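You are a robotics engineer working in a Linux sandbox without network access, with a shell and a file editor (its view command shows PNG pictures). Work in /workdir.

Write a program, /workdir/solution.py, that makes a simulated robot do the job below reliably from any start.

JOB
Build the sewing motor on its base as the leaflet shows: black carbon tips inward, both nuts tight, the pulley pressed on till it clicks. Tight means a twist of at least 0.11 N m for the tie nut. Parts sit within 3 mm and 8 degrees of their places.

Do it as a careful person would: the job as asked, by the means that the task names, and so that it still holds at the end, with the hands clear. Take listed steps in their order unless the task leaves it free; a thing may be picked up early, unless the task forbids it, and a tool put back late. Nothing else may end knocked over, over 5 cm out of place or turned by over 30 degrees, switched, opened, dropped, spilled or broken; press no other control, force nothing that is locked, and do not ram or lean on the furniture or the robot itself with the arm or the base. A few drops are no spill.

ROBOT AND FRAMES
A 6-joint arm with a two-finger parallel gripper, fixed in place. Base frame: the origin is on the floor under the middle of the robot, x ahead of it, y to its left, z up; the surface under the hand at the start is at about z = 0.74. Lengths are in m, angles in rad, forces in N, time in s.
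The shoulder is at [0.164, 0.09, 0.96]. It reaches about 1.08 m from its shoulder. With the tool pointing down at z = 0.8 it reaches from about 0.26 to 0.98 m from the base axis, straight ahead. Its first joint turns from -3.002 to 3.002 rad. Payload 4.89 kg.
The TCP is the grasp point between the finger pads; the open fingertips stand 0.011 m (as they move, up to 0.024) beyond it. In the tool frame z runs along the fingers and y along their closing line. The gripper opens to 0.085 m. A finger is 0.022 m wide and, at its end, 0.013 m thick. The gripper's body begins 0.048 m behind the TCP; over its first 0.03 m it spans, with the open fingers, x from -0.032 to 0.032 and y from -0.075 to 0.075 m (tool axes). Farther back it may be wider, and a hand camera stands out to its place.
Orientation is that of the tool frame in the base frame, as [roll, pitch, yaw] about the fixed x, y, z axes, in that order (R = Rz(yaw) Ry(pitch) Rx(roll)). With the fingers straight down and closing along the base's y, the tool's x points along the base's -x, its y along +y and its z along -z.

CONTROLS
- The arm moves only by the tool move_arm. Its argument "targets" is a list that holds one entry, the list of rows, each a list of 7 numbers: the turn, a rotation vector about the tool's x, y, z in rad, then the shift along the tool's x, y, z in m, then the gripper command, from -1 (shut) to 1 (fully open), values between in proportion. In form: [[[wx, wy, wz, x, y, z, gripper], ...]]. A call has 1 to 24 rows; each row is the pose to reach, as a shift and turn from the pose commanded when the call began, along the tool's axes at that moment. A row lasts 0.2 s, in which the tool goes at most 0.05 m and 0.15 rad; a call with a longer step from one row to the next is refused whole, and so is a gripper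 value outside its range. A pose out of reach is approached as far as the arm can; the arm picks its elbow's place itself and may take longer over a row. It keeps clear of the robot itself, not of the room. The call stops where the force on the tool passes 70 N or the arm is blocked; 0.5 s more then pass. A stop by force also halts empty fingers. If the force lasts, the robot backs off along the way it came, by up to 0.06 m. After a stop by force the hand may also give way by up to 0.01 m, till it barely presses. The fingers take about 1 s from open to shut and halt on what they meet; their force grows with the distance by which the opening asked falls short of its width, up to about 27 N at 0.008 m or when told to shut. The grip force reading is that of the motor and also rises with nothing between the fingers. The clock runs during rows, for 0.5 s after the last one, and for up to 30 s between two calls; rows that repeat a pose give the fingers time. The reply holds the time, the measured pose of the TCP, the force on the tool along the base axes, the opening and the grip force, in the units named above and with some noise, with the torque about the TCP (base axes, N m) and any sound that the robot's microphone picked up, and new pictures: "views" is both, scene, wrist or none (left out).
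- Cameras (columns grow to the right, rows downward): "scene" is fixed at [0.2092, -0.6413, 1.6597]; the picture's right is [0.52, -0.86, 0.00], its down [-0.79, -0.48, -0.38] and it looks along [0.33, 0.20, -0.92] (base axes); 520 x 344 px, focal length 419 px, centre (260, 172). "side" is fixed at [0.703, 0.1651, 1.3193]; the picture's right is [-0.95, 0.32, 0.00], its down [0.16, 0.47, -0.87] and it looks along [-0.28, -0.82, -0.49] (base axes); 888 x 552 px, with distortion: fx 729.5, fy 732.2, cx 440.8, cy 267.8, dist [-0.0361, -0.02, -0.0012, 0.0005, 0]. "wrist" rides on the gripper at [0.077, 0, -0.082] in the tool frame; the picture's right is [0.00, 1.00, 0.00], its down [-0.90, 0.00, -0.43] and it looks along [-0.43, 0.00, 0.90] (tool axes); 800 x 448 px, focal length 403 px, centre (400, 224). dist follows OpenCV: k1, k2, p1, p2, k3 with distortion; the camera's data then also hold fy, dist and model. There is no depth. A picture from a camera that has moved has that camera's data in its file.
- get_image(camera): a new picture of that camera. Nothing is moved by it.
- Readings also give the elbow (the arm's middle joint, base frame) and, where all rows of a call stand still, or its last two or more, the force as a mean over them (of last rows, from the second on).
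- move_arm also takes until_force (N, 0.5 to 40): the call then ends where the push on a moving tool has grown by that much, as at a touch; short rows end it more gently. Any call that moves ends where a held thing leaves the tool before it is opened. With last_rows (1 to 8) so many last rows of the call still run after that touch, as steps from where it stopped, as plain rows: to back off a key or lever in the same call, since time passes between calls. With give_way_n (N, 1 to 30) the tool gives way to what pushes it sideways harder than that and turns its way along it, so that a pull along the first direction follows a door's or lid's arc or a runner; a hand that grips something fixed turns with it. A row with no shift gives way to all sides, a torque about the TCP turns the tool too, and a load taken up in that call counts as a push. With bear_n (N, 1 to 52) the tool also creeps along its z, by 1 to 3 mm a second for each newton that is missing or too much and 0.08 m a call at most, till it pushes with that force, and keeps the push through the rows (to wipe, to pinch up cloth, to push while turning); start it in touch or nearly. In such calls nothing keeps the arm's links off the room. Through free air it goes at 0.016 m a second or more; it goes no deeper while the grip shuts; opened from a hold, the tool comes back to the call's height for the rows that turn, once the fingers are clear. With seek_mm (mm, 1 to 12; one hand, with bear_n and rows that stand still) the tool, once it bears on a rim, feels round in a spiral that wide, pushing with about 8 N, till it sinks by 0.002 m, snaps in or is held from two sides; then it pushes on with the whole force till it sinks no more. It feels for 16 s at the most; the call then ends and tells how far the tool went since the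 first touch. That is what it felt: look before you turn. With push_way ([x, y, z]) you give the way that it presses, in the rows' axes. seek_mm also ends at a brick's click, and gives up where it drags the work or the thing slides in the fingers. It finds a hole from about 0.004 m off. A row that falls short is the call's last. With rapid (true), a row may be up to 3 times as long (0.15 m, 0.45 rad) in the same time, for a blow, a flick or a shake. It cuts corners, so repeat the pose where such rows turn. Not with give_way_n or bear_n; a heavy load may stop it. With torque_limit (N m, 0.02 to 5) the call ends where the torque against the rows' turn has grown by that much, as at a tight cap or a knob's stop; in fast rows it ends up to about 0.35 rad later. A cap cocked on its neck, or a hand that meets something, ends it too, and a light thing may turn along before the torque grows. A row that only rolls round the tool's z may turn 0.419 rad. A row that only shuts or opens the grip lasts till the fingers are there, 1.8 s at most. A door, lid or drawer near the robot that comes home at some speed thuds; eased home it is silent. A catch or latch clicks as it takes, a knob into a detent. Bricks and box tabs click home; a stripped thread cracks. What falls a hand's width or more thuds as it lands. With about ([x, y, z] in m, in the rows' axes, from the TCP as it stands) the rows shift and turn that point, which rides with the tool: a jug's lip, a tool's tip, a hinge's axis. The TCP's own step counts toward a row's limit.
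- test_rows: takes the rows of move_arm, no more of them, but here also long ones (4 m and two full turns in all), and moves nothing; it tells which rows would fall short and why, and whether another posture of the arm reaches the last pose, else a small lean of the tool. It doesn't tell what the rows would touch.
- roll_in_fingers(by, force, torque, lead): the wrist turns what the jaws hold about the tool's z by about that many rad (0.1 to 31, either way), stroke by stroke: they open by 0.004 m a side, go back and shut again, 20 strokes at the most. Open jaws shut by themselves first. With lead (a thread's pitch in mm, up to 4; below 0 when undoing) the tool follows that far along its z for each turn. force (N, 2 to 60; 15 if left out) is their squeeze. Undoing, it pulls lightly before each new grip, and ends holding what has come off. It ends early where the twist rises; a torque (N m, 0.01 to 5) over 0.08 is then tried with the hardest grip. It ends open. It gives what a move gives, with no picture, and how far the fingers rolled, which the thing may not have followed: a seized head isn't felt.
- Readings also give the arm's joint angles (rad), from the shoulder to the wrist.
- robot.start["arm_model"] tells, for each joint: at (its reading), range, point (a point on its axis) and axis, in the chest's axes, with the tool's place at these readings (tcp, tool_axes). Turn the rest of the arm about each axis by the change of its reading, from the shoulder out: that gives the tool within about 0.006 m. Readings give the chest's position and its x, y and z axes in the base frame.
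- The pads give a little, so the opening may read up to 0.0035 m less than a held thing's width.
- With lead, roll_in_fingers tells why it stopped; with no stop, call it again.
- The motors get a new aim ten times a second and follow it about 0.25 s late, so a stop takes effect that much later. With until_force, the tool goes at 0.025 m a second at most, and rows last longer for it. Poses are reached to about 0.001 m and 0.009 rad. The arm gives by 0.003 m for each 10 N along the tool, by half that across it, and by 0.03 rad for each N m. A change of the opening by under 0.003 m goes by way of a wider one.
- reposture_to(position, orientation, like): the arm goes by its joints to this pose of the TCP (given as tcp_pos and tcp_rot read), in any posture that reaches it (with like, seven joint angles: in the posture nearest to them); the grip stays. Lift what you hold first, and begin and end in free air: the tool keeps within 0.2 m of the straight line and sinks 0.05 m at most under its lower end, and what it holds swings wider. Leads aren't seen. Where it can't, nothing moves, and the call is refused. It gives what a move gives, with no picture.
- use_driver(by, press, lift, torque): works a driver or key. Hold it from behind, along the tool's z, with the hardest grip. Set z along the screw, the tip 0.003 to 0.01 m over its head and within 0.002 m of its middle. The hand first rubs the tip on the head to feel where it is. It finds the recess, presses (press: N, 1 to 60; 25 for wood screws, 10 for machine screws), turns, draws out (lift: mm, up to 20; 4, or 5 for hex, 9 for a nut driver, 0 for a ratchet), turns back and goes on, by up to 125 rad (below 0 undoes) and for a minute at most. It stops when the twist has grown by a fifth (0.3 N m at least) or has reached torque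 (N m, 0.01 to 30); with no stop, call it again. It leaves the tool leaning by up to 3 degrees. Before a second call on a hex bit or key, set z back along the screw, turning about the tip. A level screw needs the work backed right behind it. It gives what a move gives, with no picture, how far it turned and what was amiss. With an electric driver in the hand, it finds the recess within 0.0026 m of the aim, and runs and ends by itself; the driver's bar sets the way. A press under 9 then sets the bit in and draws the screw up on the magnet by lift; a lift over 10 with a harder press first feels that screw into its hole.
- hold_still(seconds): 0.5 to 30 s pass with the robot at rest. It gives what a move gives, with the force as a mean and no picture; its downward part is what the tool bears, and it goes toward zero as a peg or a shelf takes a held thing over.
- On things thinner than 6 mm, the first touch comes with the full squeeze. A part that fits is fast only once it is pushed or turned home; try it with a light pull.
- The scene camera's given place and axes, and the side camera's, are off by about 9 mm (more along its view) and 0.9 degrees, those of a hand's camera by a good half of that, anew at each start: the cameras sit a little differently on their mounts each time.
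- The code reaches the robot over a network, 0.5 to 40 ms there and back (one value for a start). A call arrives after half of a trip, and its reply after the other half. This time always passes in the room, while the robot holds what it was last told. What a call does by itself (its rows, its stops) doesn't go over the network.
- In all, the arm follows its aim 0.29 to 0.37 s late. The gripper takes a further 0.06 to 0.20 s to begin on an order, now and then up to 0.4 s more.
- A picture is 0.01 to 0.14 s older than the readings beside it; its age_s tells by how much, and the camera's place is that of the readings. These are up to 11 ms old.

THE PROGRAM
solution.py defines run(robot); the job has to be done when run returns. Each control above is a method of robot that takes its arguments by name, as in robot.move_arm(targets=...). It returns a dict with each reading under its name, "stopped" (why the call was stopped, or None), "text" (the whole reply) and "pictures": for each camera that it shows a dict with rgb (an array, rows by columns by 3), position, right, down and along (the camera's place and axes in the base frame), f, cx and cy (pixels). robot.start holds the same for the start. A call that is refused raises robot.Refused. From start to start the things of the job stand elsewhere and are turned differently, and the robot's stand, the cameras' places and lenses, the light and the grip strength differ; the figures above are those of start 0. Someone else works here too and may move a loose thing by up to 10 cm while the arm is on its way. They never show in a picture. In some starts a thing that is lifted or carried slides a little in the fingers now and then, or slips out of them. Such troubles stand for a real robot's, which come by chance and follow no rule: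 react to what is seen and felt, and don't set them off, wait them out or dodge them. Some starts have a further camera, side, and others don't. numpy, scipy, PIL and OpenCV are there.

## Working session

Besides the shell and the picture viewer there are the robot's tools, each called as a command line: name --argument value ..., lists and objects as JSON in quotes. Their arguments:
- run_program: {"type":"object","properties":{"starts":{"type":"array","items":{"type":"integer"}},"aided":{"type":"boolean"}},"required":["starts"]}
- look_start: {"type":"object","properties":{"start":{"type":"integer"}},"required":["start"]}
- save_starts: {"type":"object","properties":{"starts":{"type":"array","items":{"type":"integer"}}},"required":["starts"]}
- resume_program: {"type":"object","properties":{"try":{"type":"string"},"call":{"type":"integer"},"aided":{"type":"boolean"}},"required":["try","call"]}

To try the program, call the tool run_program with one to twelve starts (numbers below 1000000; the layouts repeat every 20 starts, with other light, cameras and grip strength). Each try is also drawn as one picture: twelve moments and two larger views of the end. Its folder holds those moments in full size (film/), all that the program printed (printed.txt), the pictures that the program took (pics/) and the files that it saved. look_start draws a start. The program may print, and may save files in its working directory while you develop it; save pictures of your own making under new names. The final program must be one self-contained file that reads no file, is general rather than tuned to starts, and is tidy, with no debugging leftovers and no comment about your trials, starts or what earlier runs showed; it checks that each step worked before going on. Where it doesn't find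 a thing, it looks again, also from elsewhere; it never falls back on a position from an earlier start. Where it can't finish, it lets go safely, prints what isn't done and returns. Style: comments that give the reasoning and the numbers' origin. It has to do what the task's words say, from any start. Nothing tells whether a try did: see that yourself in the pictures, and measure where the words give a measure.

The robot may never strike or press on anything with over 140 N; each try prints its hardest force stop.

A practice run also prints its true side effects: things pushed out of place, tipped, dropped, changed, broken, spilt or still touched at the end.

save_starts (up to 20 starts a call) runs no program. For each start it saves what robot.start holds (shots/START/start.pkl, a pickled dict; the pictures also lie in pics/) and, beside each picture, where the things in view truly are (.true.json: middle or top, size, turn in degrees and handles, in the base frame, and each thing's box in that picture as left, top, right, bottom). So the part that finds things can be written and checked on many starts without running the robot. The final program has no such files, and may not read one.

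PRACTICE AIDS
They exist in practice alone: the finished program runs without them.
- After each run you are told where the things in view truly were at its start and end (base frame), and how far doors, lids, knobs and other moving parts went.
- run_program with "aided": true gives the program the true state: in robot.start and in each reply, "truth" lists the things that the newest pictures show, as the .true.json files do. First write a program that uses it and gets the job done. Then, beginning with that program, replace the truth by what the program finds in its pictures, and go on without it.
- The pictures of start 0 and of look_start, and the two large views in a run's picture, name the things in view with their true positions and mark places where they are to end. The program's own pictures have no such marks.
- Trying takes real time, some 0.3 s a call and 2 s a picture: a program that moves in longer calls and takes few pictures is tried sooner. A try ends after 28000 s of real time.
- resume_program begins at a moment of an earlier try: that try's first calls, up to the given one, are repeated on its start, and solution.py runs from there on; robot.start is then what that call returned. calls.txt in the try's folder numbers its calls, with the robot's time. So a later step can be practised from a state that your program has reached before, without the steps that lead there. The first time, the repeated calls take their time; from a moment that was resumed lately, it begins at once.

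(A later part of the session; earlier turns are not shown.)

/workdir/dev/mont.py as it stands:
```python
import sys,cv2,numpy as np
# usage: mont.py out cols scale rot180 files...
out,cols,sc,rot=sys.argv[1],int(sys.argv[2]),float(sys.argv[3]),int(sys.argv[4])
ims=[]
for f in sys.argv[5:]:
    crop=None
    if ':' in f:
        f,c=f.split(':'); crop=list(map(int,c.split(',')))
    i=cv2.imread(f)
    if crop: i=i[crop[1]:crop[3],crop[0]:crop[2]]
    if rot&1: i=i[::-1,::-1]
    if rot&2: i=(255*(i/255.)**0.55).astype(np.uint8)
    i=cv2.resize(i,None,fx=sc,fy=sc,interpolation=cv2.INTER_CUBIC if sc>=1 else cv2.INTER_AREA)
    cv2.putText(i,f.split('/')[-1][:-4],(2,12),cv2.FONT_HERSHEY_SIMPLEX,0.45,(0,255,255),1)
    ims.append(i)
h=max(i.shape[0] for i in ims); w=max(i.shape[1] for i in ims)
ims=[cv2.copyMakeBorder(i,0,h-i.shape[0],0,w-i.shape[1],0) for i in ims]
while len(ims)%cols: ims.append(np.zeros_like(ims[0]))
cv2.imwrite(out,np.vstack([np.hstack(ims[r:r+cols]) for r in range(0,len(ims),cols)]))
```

View /workdir/v/a.png

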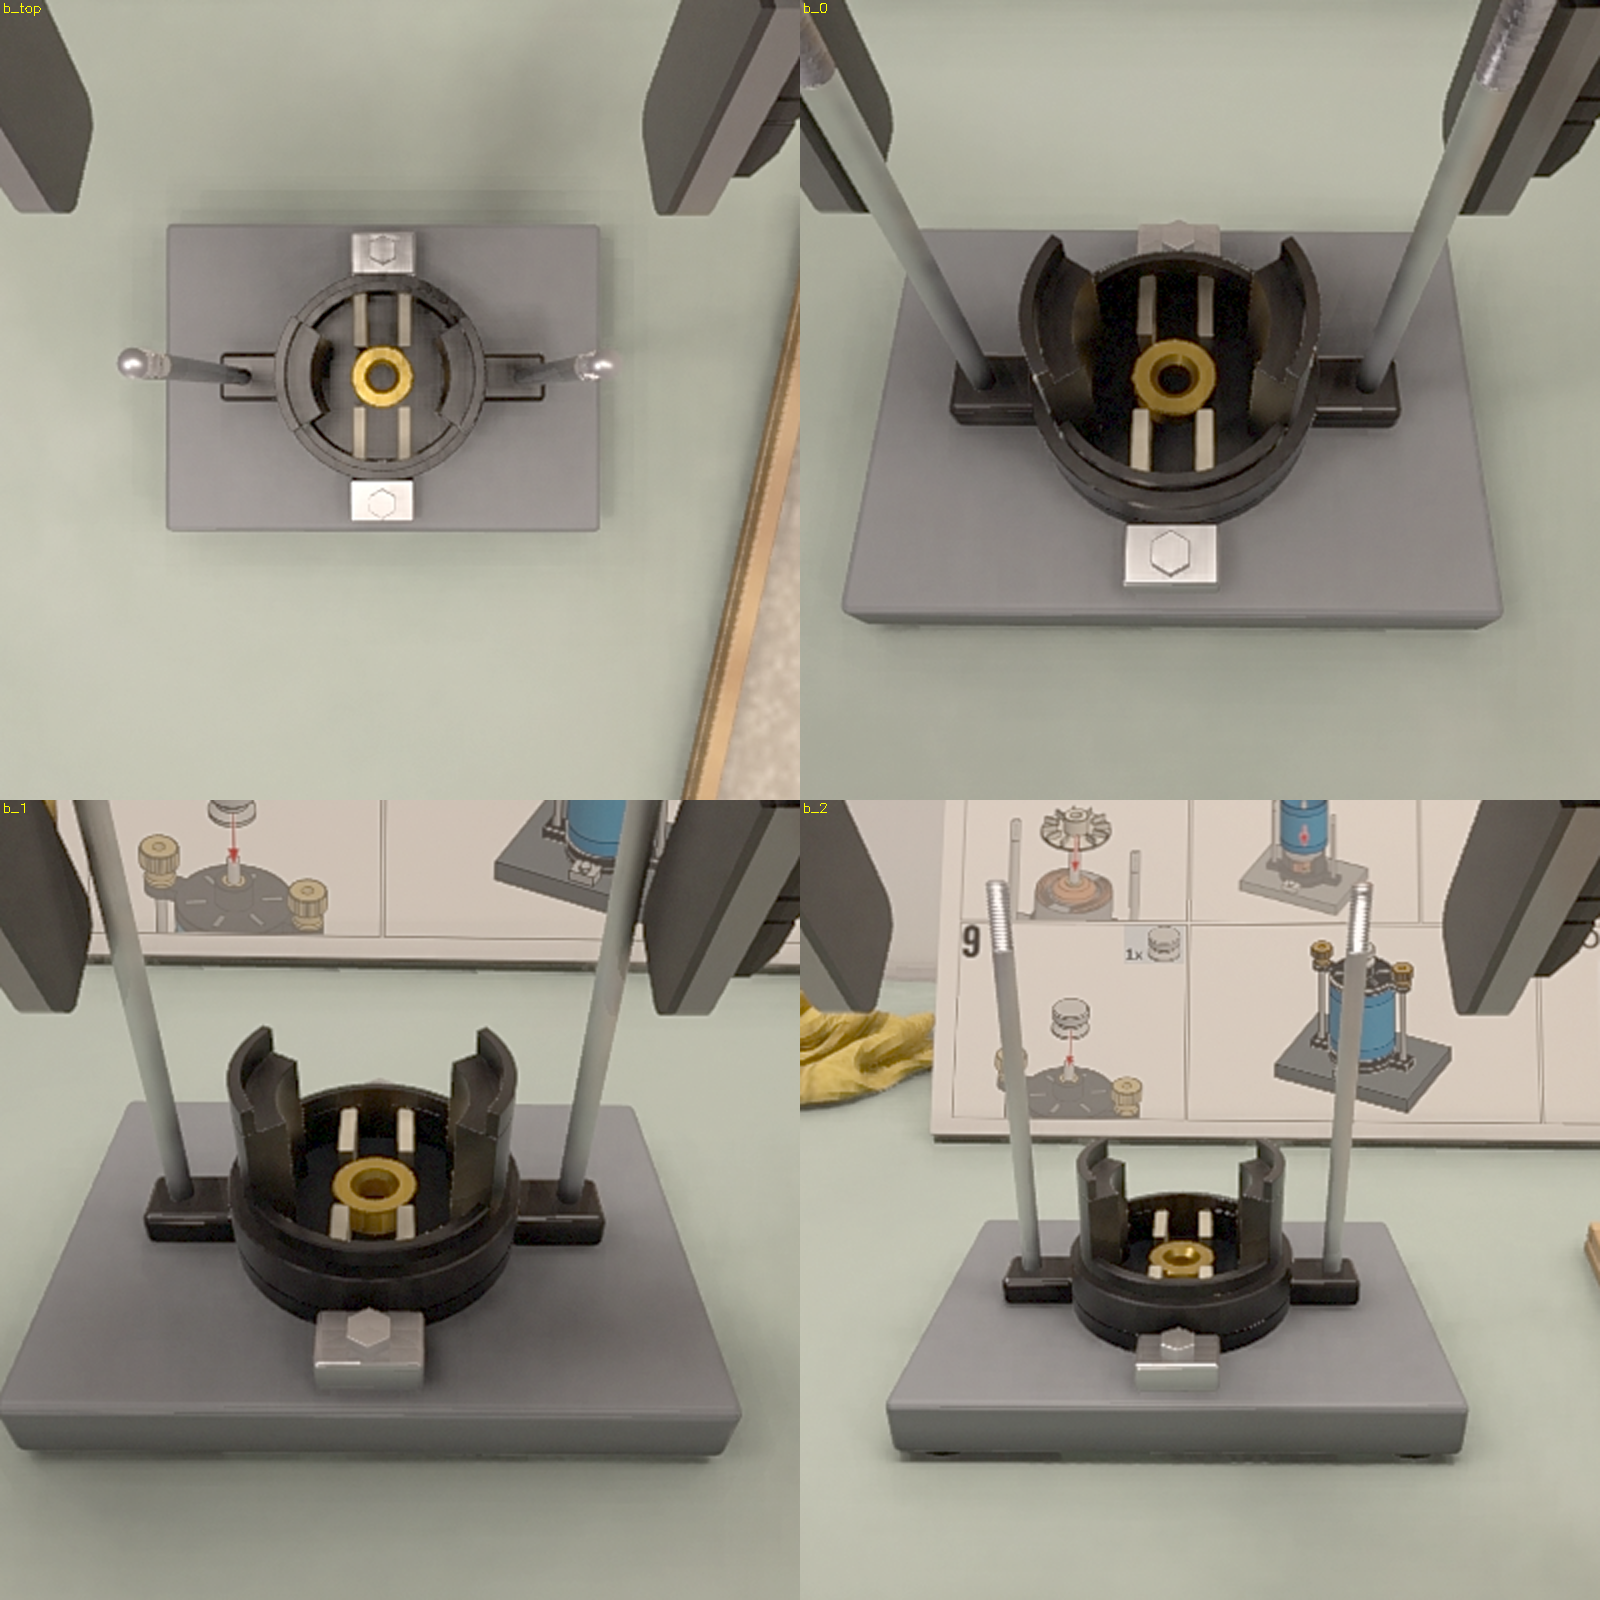

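View /workdir/v/b.png

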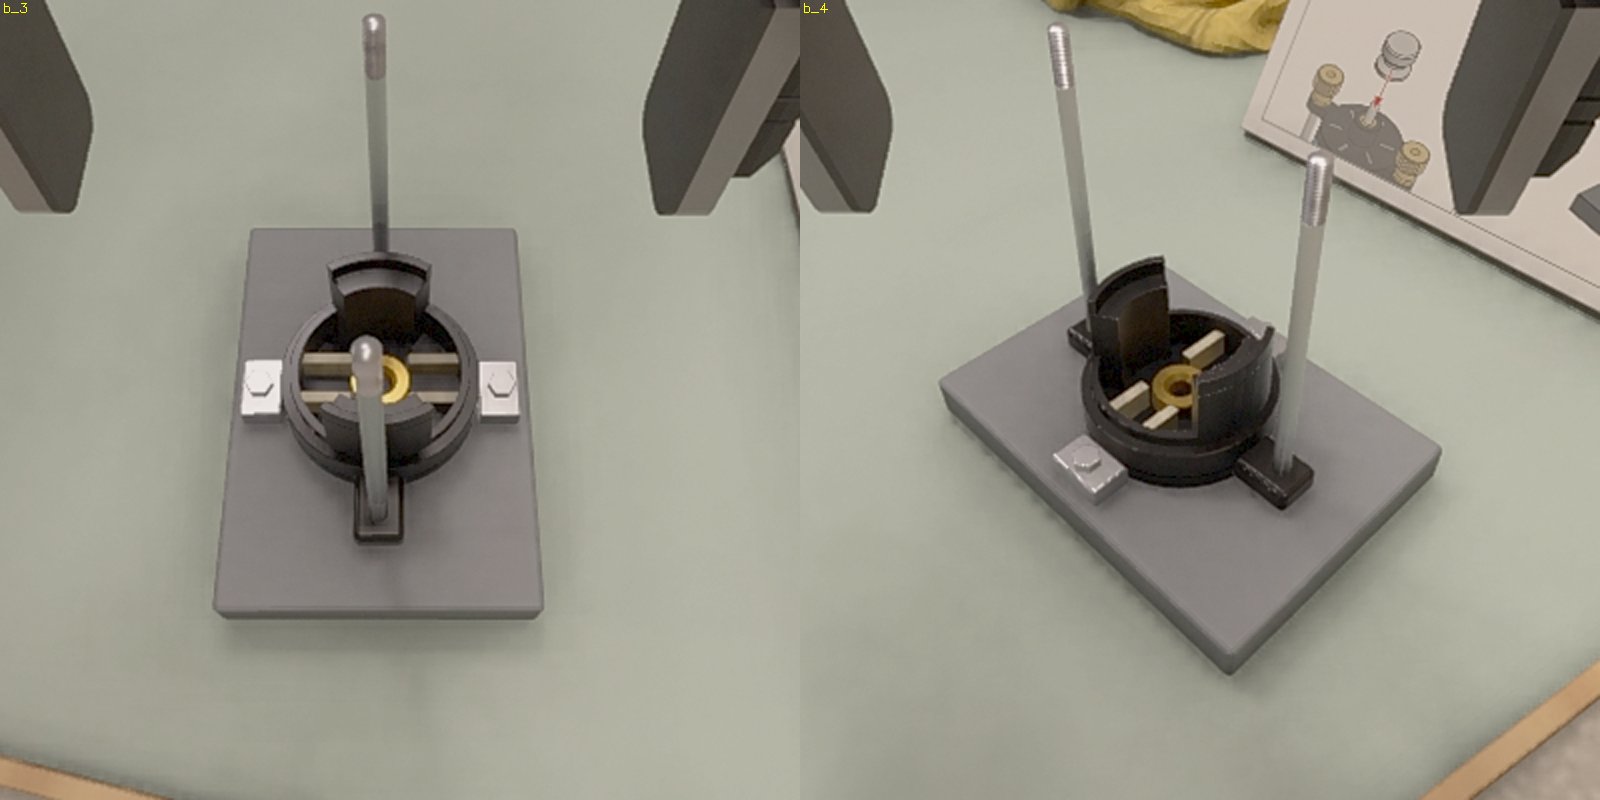

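View /workdir/v/c.png

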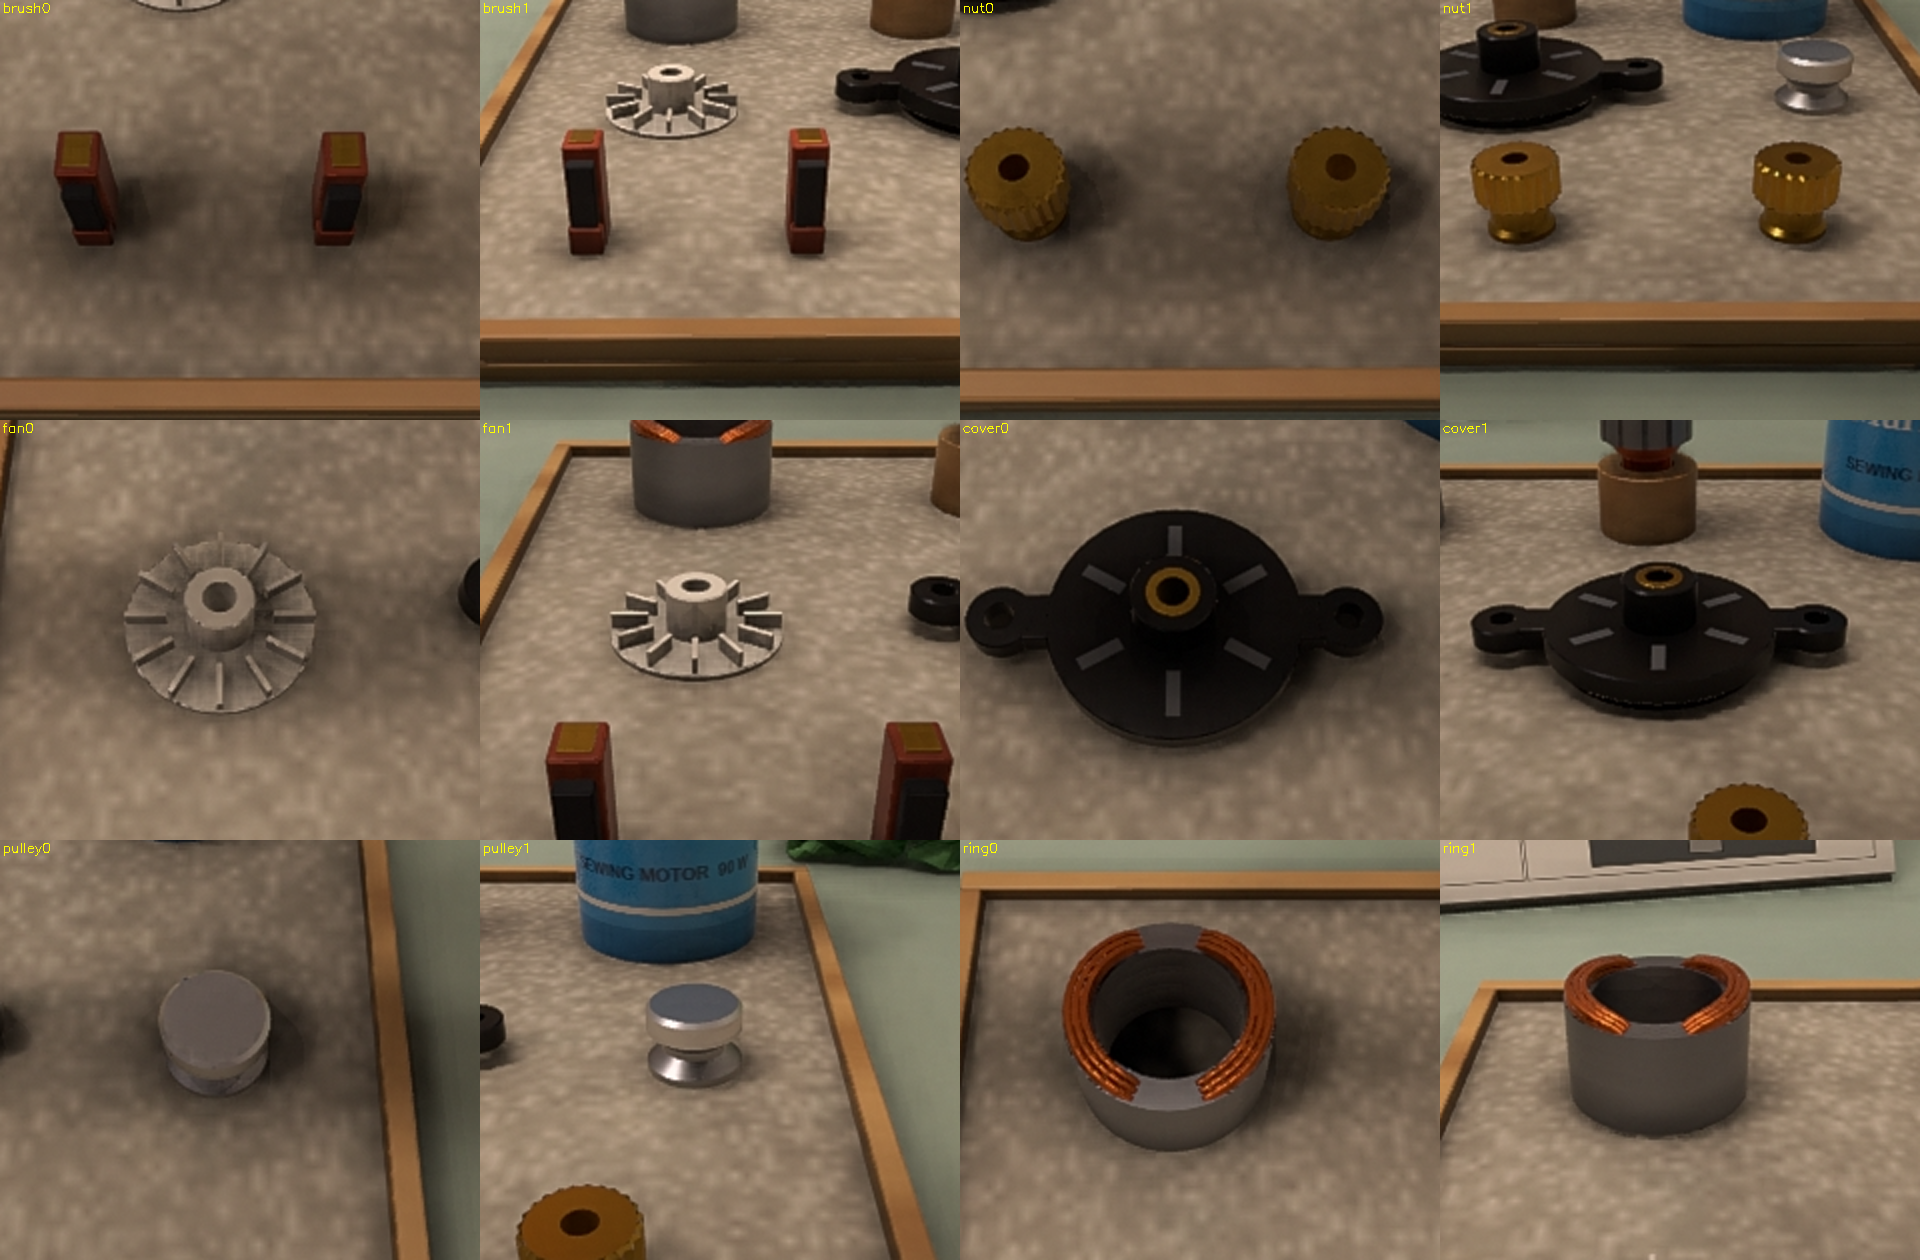

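View /workdir/v/d.png

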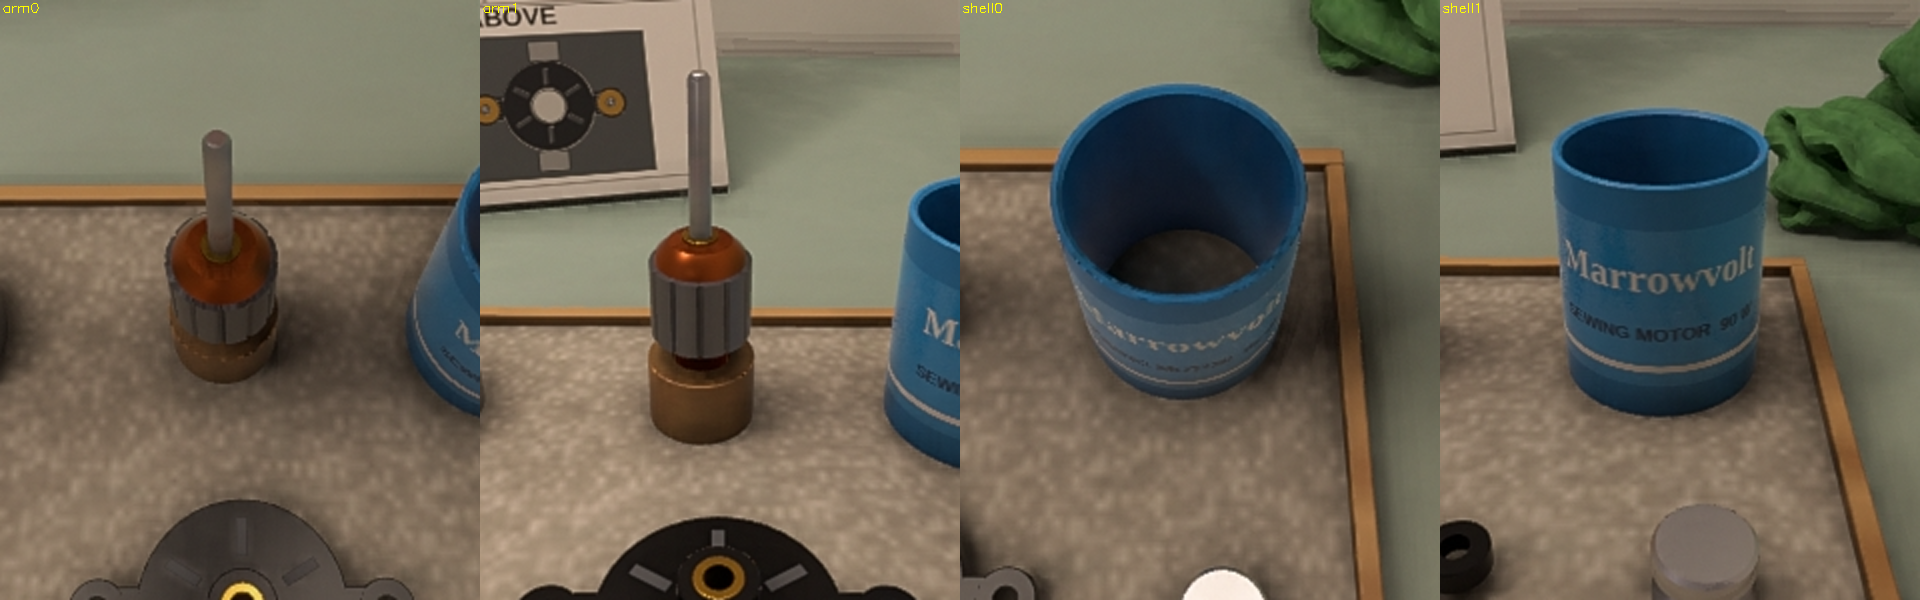

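```bash
cd /workdir; cat > dev/ba0.py <<'EOF'
import pickle,glob,cv2,numpy as np,sys
from scipy.spatial.transform import Rotation as Rot
from scipy.optimize import least_squares
R_='runs/003_start0/'
names=['b_top','b_0','b_1','b_2','b_3','b_4']+[n+k for n in ['brush','nut','fan','cover','pulley','ring','arm','shell'] for k in '01']+['g1']
V={n:pickle.load(open(R_+n+'.pkl','rb')) for n in names}
for n in ['tray','base','leaf0','leaf01','leaf21','leaf11']: V[n]=pickle.load(open('runs/002_start0/'+n+'.pkl','rb'))
for n,v in V.items():
    Rt=Rot.from_euler('xyz',v['reading']['tcp_rot']).as_matrix(); C=np.c_[v['right'],v['down'],v['along']]
    print(n,np.round(Rt.T@(v['position']-v['reading']['tcp_pos'])*1000,2),np.round(Rot.from_matrix(Rt.T@C).as_euler('xyz'),4))
sift=cv2.SIFT_create(3000,contrastThreshold=0.01)
F={}
for n,v in V.items():
    g=cv2.cvtColor(v['rgb'],cv2.COLOR_RGB2GRAY)
    m=np.full(g.shape,255,np.uint8); m[300:,120:290]=0; m[300:,540:730]=0
    k,d=sift.detectAndCompute(g,m); F[n]=(np.array([p.pt for p in k]),d)
def rays(v,uv,x):
    C=np.c_[v['right'],v['down'],v['along']]
    U,_,Vt=np.linalg.svd(C); C=U@Vt
    o=v['position']+C@x[:3]; C=C@Rot.from_rotvec(x[3:6]).as_matrix()
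    f=v['f']*(1+x[6])
    d=np.c_[(uv[:,0]+.5-v['cx'])/f,(uv[:,1]+.5-v['cy'])/f,np.ones(len(uv))]@C.T
    return o,d/np.linalg.norm(d,axis=1)[:,None]
def res(a,b,ua,ub,x):
    oa,da=rays(V[a],ua,x); ob,db=rays(V[b],ub,x)
    n=np.cross(da,db); nn=np.linalg.norm(n,axis=1)
    gap=(n@(ob-oa))/nn
    ta=np.einsum('ij,ij->i',np.cross(ob-oa,db),n)/nn**2; tb=np.einsum('ij,ij->i',np.cross(ob-oa,da),n)/nn**2
    return gap/np.hypot(ta,tb)*403, oa+da*ta[:,None]
P=[];bf=cv2.BFMatcher();N=list(V)
for i,a in enumerate(N):
  for b in N[i+1:]:
    if np.linalg.norm(V[a]['position']-V[b]['position'])<0.02: continue
    m=[p for p,q in bf.knnMatch(F[a][1],F[b][1],k=2) if p.distance<0.7*q.distance]
    if len(m)<10: continue
    ua=F[a][0][[p.queryIdx for p in m]];ub=F[b][0][[p.trainIdx for p in m]]
    r,X=res(a,b,ua,ub,np.zeros(7)); ok=(abs(r)<12)&(X[:,2]>0.72)&(X[:,2]<1)
    if ok.sum()>=10: P.append((a,b,ua[ok],ub[ok]))
print(len(P),sum(len(p[2]) for p in P))
for free in (6,7):
  f=lambda x:np.concatenate([res(*p,np.r_[x,0][:7])[0] for p in P])
  s=least_squares(f,np.zeros(free),loss='cauchy',f_scale=0.3,x_scale=0.001)
  print(np.round(s.x*1000,2),np.median(abs(s.fun)), np.sqrt(np.diag(np.linalg.inv(s.jac.T@s.jac)))*0.3*1000)
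  x=np.r_[s.x,0][:7]
  Z=np.concatenate([res(*p,x)[1][:,2] for p in P]); h,e=np.histogram(Z,np.arange(0.738,0.752,0.0005)); print(list(zip(np.round(e,4).tolist(),h.tolist())))
  if free==6: np.save('dev/cal0.npy',x)
EOF
python3 dev/ba0.py
```

```text
b_top [ 77.12   0.12 -80.85] [-4.4520e-01 -3.0000e-04  1.5708e+00]
b_0 [ 77.31   0.18 -80.85] [-4.4650e-01 -6.0000e-04  1.5717e+00]
b_1 [ 77.36  -0.1  -81.02] [-4.4440e-01 -1.0000e-03  1.5706e+00]
b_2 [ 77.76  -0.09 -81.27] [-0.4453 -0.      1.5704]
b_3 [ 76.73   0.26 -81.  ] [-4.4380e-01  2.0000e-04  1.5717e+00]
b_4 [ 77.68   0.23 -80.87] [-4.4510e-01 -1.3000e-03  1.5708e+00]
brush0 [ 77.22  -0.18 -80.9 ] [-4.4560e-01  4.0000e-04  1.5713e+00]
brush1 [ 7.731e+01 -6.000e-02 -8.136e+01] [-4.4460e-01 -1.1000e-03  1.5713e+00]
nut0 [ 7.729e+01 -7.000e-02 -8.090e+01] [-4.4550e-01  2.0000e-04  1.5703e+00]
nut1 [ 7.774e+01  2.000e-02 -8.106e+01] [-0.4455 -0.0018  1.5711]
fan0 [ 77.2   -0.23 -80.85] [-4.4530e-01 -4.0000e-04  1.5713e+00]
fan1 [ 77.28  -0.36 -80.99] [-4.440e-01  3.000e-04  1.571e+00]
cover0 [ 77.15  -0.38 -80.7 ] [-4.4610e-01  2.0000e-04  1.5702e+00]
cover1 [ 77.31  -0.15 -81.15] [-4.4520e-01 -1.3000e-03  1.5714e+00]
pulley0 [ 77.2    0.17 -81.05] [-4.4530e-01 -9.0000e-04  1.5714e+00]
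pulley1 [ 77.5   -0.18 -81.12] [-4.454e-01 -8.000e-04  1.572e+00]
ring0 [ 77.03  -0.45 -80.81] [-4.4420e-01  2.0000e-04  1.5704e+00]
ring1 [ 77.7   -0.2  -81.12] [-4.4650e-01 -8.0000e-04  1.5713e+00]
arm0 [ 77.26  -0.32 -80.83] [-0.4448 -0.      1.5706]
arm1 [ 77.66  -0.45 -81.14] [-4.46e-01  1.00e-04  1.57e+00]
shell0 [ 77.21  -0.19 -80.88] [-4.4660e-01 -1.0000e-04  1.5722e+00]
shell1 [ 77.72   0.14 -81.  ] [-0.4455 -0.0017  1.571 ]
g1 [ 77.48  -0.16 -80.75] [-4.4610e-01 -6.0000e-04  1.5703e+00]
tray [ 77.14   0.14 -80.92] [-4.4470e-01 -1.2000e-03  1.5712e+00]
base [ 77.21  -0.13 -80.63] [-4.4490e-01 -3.0000e-04  1.5707e+00]
leaf0 [ 7.753e+01  4.000e-02 -8.132e+01] [-4.4470e-01  3.0000e-04  1.5709e+00]
leaf01 [ 77.4    0.19 -81.27] [-4.4550e-01 -1.0000e-04  1.5709e+00]
leaf21 [ 77.54  -0.24 -80.89] [-4.4580e-01  2.0000e-04  1.5707e+00]
leaf11 [ 77.5   -0.24 -80.99] [-4.4590e-01  4.0000e-04  1.5708e+00]
233 16249
[-5.65 -4.02 -5.47  1.38  1.5  -4.44] 0.14741274631002374 [0.04854084 0.03421535 0.01741972 0.05197861 0.04793476 0.02910986]
[(0.738, 6), (0.7385, 6), (0.739, 5), (0.7395, 6), (0.74, 6), (0.7405, 10), (0.741, 23), (0.7415, 27), (0.742, 20), (0.7425, 35), (0.743, 55), (0.7435, 101), (0.744, 338), (0.7445, 1421), (0.745, 4672), (0.7455, 3780), (0.746, 633), (0.7465, 171), (0.747, 63), (0.7475, 56), (0.748, 31), (0.7485, 29), (0.749, 30), (0.7495, 22), (0.75, 19), (0.7505, 23), (0.751, 31), (0.7515, 44)]
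[-5.66 -4.02 -5.38  1.34  1.52 -4.44 -0.42] 0.1466452860699878 [0.04890555 0.03415772 0.03693392 0.05376258 0.04861398 0.02907441
 0.15152726]
[(0.738, 6), (0.7385, 5), (0.739, 5), (0.7395, 5), (0.74, 8), (0.7405, 10), (0.741, 23), (0.7415, 22), (0.742, 25), (0.7425, 36), (0.743, 55), (0.7435, 102), (0.744, 338), (0.7445, 1413), (0.745, 4661), (0.7455, 3788), (0.746, 637), (0.7465, 176), (0.747, 63), (0.7475, 57), (0.748, 30), (0.7485, 29), (0.749, 28), (0.7495, 23), (0.75, 17), (0.7505, 24), (0.751, 33), (0.7515, 41)]
```

```bash
cd /workdir; cat > dev/geo.py <<'EOF'
import pickle,glob,cv2,numpy as np,sys
from scipy.spatial.transform import Rotation as Rot
from scipy.optimize import least_squares
np.set_printoptions(precision=2,suppress=True,linewidth=160)
class Cam:
    def __init__(s,f,x=None):
        v=pickle.load(open(f,'rb')); s.v=v; s.rgb=v['rgb']
        if x is None: x=np.load('dev/cal0.npy')
        C=np.c_[v['right'],v['down'],v['along']]; U,_,Vt=np.linalg.svd(C); C=U@Vt
        s.o=v['position']+C@x[:3]; s.C=C@Rot.from_rotvec(x[3:6]).as_matrix(); s.f=v['f']; s.c=np.array([v['cx'],v['cy']])
    def proj(s,P):   # continuous coords
        q=(np.asarray(P)-s.o)@s.C; return q[...,:2]/q[...,2:]*s.f+s.c
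    def ray(s,uv):
        d=s.C@np.r_[(np.asarray(uv)-s.c)/s.f,1]; return d/np.linalg.norm(d)
    def onz(s,uv,z):
        d=s.ray(uv); return s.o+d*(z-s.o[2])/d[2]
def tri(obs):
    f=lambda P:np.concatenate([c.proj(P)-uv for c,uv in obs])
    s=least_squares(f,obs[0][0].onz(obs[0][1],0.77),x_scale=0.001); return s.x,np.abs(s.fun).max()
def Rz(a): return Rot.from_euler('z',a).as_matrix()
EOF
cat > dev/m1.py <<'EOF'
exec(open('dev/geo.py').read())
C={n:Cam(f'runs/003_start0/{n}.pkl') for n in ['b_top','b_0','b_1','b_2','b_3','b_4']}
def T(name,**o):
    P,e=tri([(C[k],np.array([600-(X%800)/2,420-(Y%800)/2])) for k,(X,Y) in o.items()])
    print(name,(Rz(np.radians(-122)).T@(P-[0.647,-0.435,0.74]))*1000,round(e,2))
T('bearing',b_top=(382,377),b_0=(1175,376),b_1=(375,1185),b_2=(1182,1257))
T('plate near L',b_top=(167,529),b_0=(843,609),b_2=(887,1408))
T('plate near R',b_top=(599,529),b_0=(1503,611),b_2=(1467,1408),b_1=(741,1412))
T('plate far L',b_top=(168,225),b_2=(987,1221),b_1=(131,1102))
T('plate far R',b_top=(599,226),b_2=(1385,1223),b_1=(634,1105))
T('rodL',b_top=(132,362),b_2=(996,883),b_4=(1058,28))
T('rodR',b_top=(601,364),b_2=(1363,886),b_4=(1319,157))
T('threadL',b_2=(1002,950),b_4=(1065,86),b_0=(818,70))
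T('rail farL outer',b_top=(361,295),b_0=(1148,277),b_1=(350,1109))
T('rail farL inner',b_top=(361,345),b_0=(1145,335),b_1=(347,1150))
T('rail farR outer',b_top=(405,295),b_0=(1206,278),b_1=(405,1109))
T('rail farR inner',b_top=(405,345),b_0=(1206,336),b_1=(406,1150))
T('rail nearL inner',b_top=(359,407),b_0=(1141,409),b_1=(341,1205))
T('rail nearR inner',b_top=(405,407),b_0=(1205,409),b_1=(406,1206))
T('cradle L far outer top',b_top=(295,316),b_0=(1053,236),b_1=(263,1027))
T('cradle R far outer top',b_top=(467,317),b_0=(1293,237),b_1=(486,1028))
T('ledge L far inner',b_top=(322,336),b_0=(1096,277),b_1=(297,1063))
T('ledge R far inner',b_top=(443,336),b_0=(1252,277),b_1=(453,1064))
T('hex near',b_top=(382,504),b_0=(1170,552),b_1=(369,1326),b_2=(1178,1338))
T('clamp near L corner',b_top=(351,520),b_0=(1124,582),b_1=(314,1364),b_2=(1136,1362))
T('ear L near corner',b_top=(220,401),b_0=(950,407),b_1=(146,1217),b_2=(1003,1279))
T('rim near mid (top, outer)',b_top=(382,470),b_0=(1172,485),b_1=(372,1252))
T('rim far mid (top inner)',b_top=(382,288),b_0=(1176,262),b_1=(378,1090))
EOF
python3 dev/m1.py;  R=runs/003_start0; python3 dev/mont.py v/a.png 3 0.75 3 $R/g{1,0.5,0,-0.5,-0.75,-1}.png; python3 dev/mont.py v/b.png 3 1.5 2 $R/gs{1,0,-1}.png:250,50,600,400
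```

```text
bearing [ 0.49 -0.32 26.11] 0.49
plate near L [-61.13 -43.32  13.28] 0.96
plate near R [ 62.07 -42.79  14.03] 1.0
plate far L [-60.77  42.95  14.24] 0.51
plate far R [62.03 42.84 14.67] 0.81
rodL [-37.79  -0.2  114.38] 0.52
rodR [ 37.87  -0.3  114.31] 1.36
threadL [-37.67   0.48 100.87] 1.09
rail farL outer [-5.36 21.26 28.55] 0.25
rail farL inner [-5.37  7.94 28.08] 0.55
rail farR outer [ 6.41 21.2  28.63] 0.36
rail farR inner [ 6.54  7.88 28.18] 0.31
rail nearL inner [-5.59 -8.41 28.27] 0.51
rail nearR inner [ 6.52 -8.31 28.12] 0.69
cradle L far outer top [-20.06  13.29  52.88] 0.75
cradle R far outer top [21.16 13.2  53.16] 0.32
ledge L far inner [-13.47   8.7   47.78] 1.27
ledge R far inner [14.94  8.83 47.84] 1.46
hex near [  0.48 -34.8   25.54] 0.54
clamp near L corner [ -8.1  -39.66  22.32] 0.84
ear L near corner [-43.59  -6.37  22.95] 1.54
rim near mid (top, outer) [  0.77 -24.87  32.79] 0.51
rim far mid (top inner) [ 0.48 22.48 32.49] 0.53
```

View /workdir/v/a.png

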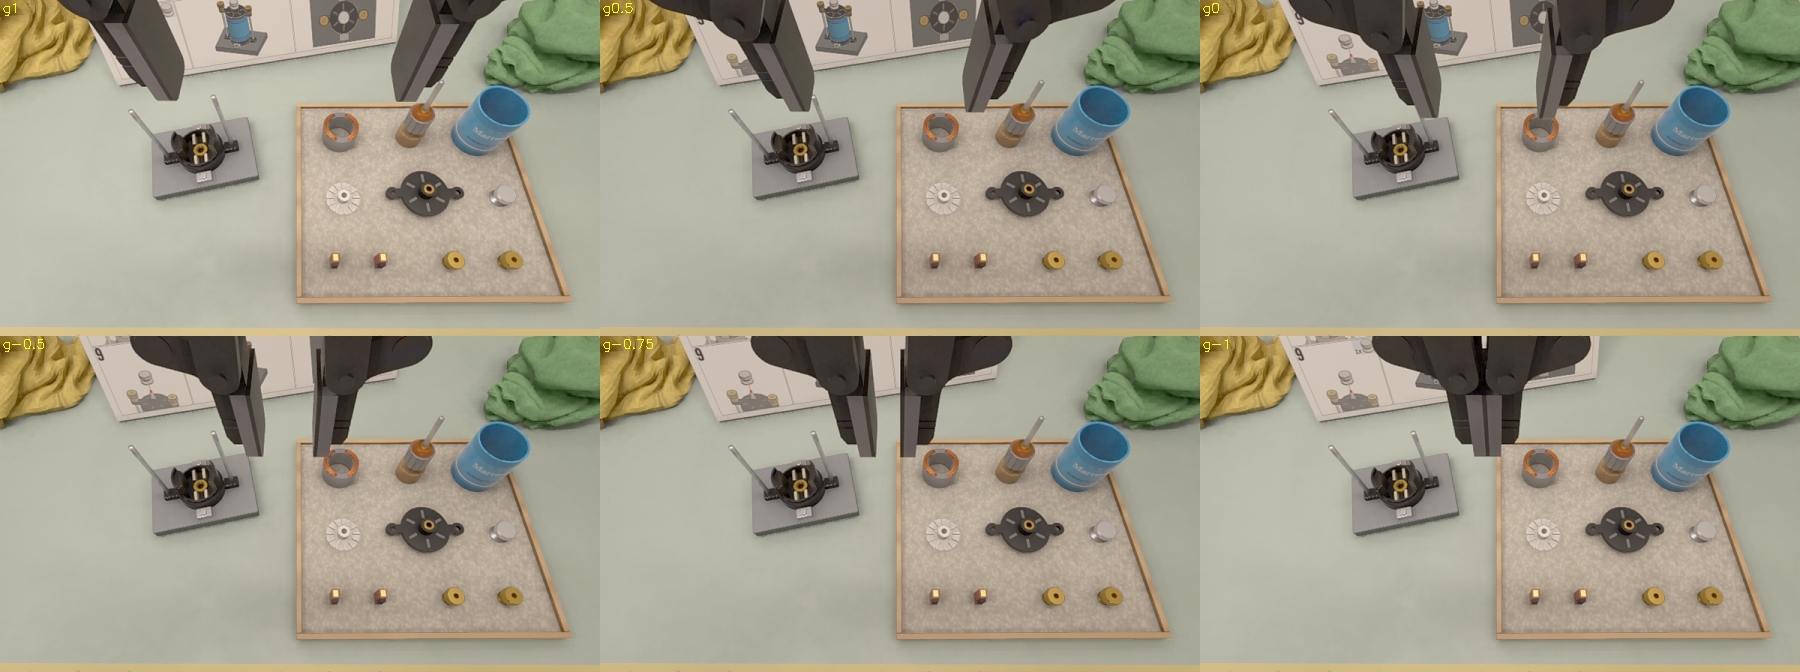

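View /workdir/v/b.png

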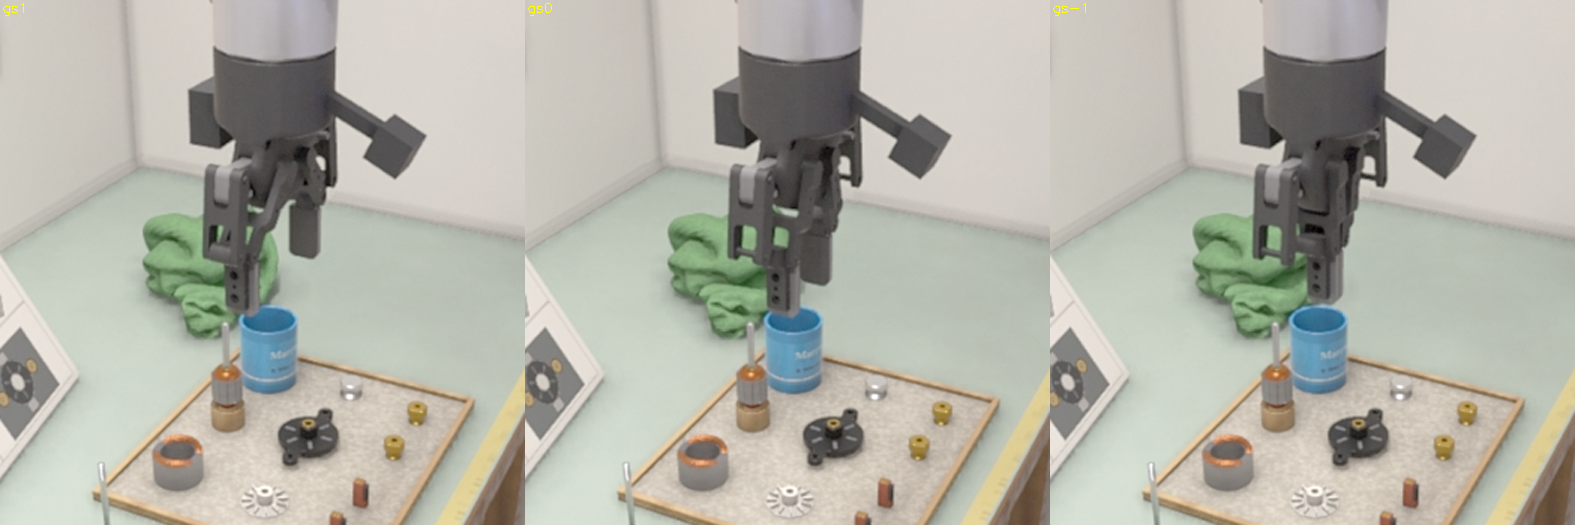

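```bash
cd /workdir; cat > dev/m2.py <<'EOF'
exec(open('dev/geo.py').read())
def rect(c,O,U,V,ur,vr,s=10,gamma=0.6):
    us=np.arange(ur[0],ur[1],1/s)+.5/s; vs=np.arange(vr[1],vr[0],-1/s)-.5/s
    P=np.array(O)+(us[None,:,None]*np.array(U)+vs[:,None,None]*np.array(V))/1000
    uv=(c.proj(P)-.5).astype(np.float32)
    im=cv2.remap(c.rgb[:,:,::-1],uv[...,0],uv[...,1],cv2.INTER_CUBIC); im=(255*(im/255.)**gamma).astype(np.uint8)
    o=im.copy()
    for u in range(-100,100,5):
        x=int(round((u-ur[0])*s)); cv2.line(o,(x,0),(x,9999),(255,255,0) if u%10==0 else (255,0,0),1)
        if u%10==0: cv2.putText(im,str(u),(x+1,12),0,0.4,(0,0,255),1);cv2.putText(o,str(u),(x+1,12),0,0.4,(0,0,255),1)
    for v in range(-100,200,5):
        y=int(round((vr[1]-v)*s)); cv2.line(o,(0,y),(9999,y),(255,255,0) if v%10==0 else (255,0,0),1)
        if v%10==0: cv2.putText(im,str(v),(1,y-1),0,0.4,(0,0,255),1);cv2.putText(o,str(v),(1,y-1),0,0.4,(0,0,255),1)
    return cv2.addWeighted(im,0.7,o,0.3,0)
def hs(L):
    h=max(i.shape[0] for i in L); return np.hstack([cv2.copyMakeBorder(i,0,h-i.shape[0],0,4,0) for i in L])
def vs(L):
    w=max(i.shape[1] for i in L); return np.vstack([cv2.copyMakeBorder(i,0,4,0,w-i.shape[1],0) for i in L])
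if __name__=='__main__':
    U=[-.7071,-.7071,0]; Z=[0,0,1]; F=0.7455
    c=lambda n:Cam(f'runs/003_start0/{n}.pkl')
    r1=hs([rect(c('nut1'),[0.317,-0.587,F],U,Z,(-13,13),(-8,26),12),rect(c('pulley1'),[0.358,-0.649,F],U,Z,(-15,15),(-8,26),12),rect(c('fan1'),[0.488,-0.517,F],U,Z,(-23,23),(-12,22),12),rect(c('brush1'),[0.413,-0.489,F],U,Z,(-10,10),(-6,32),12),rect(c('brush1'),[0.413,-0.489,F],[-.7071,.7071,0],Z,(-12,12),(-6,32),12)])
    r2=hs([rect(c('cover1'),[0.424,-0.588,F],U,Z,(-48,48),(-16,30),10),rect(c('ring1'),[0.548,-0.576,F],U,Z,(-25,25),(-14,42),10)])
    r3=hs([rect(c('arm1'),[0.485,-0.64,F],U,Z,(-20,20),(-8,112),6),rect(c('shell1'),[0.425,-0.701,F],U,Z,(-32,32),(-18,86),6),rect(c('b_2'),[0.647,-0.435,0.74],Rz(np.radians(-122))[:,0],Z,(-48,48),(0,120),6)])
    cv2.imwrite('v/a.png',vs([r1,r2,r3]))
EOF
python3 dev/m2.py
```

```text
(no output)
```

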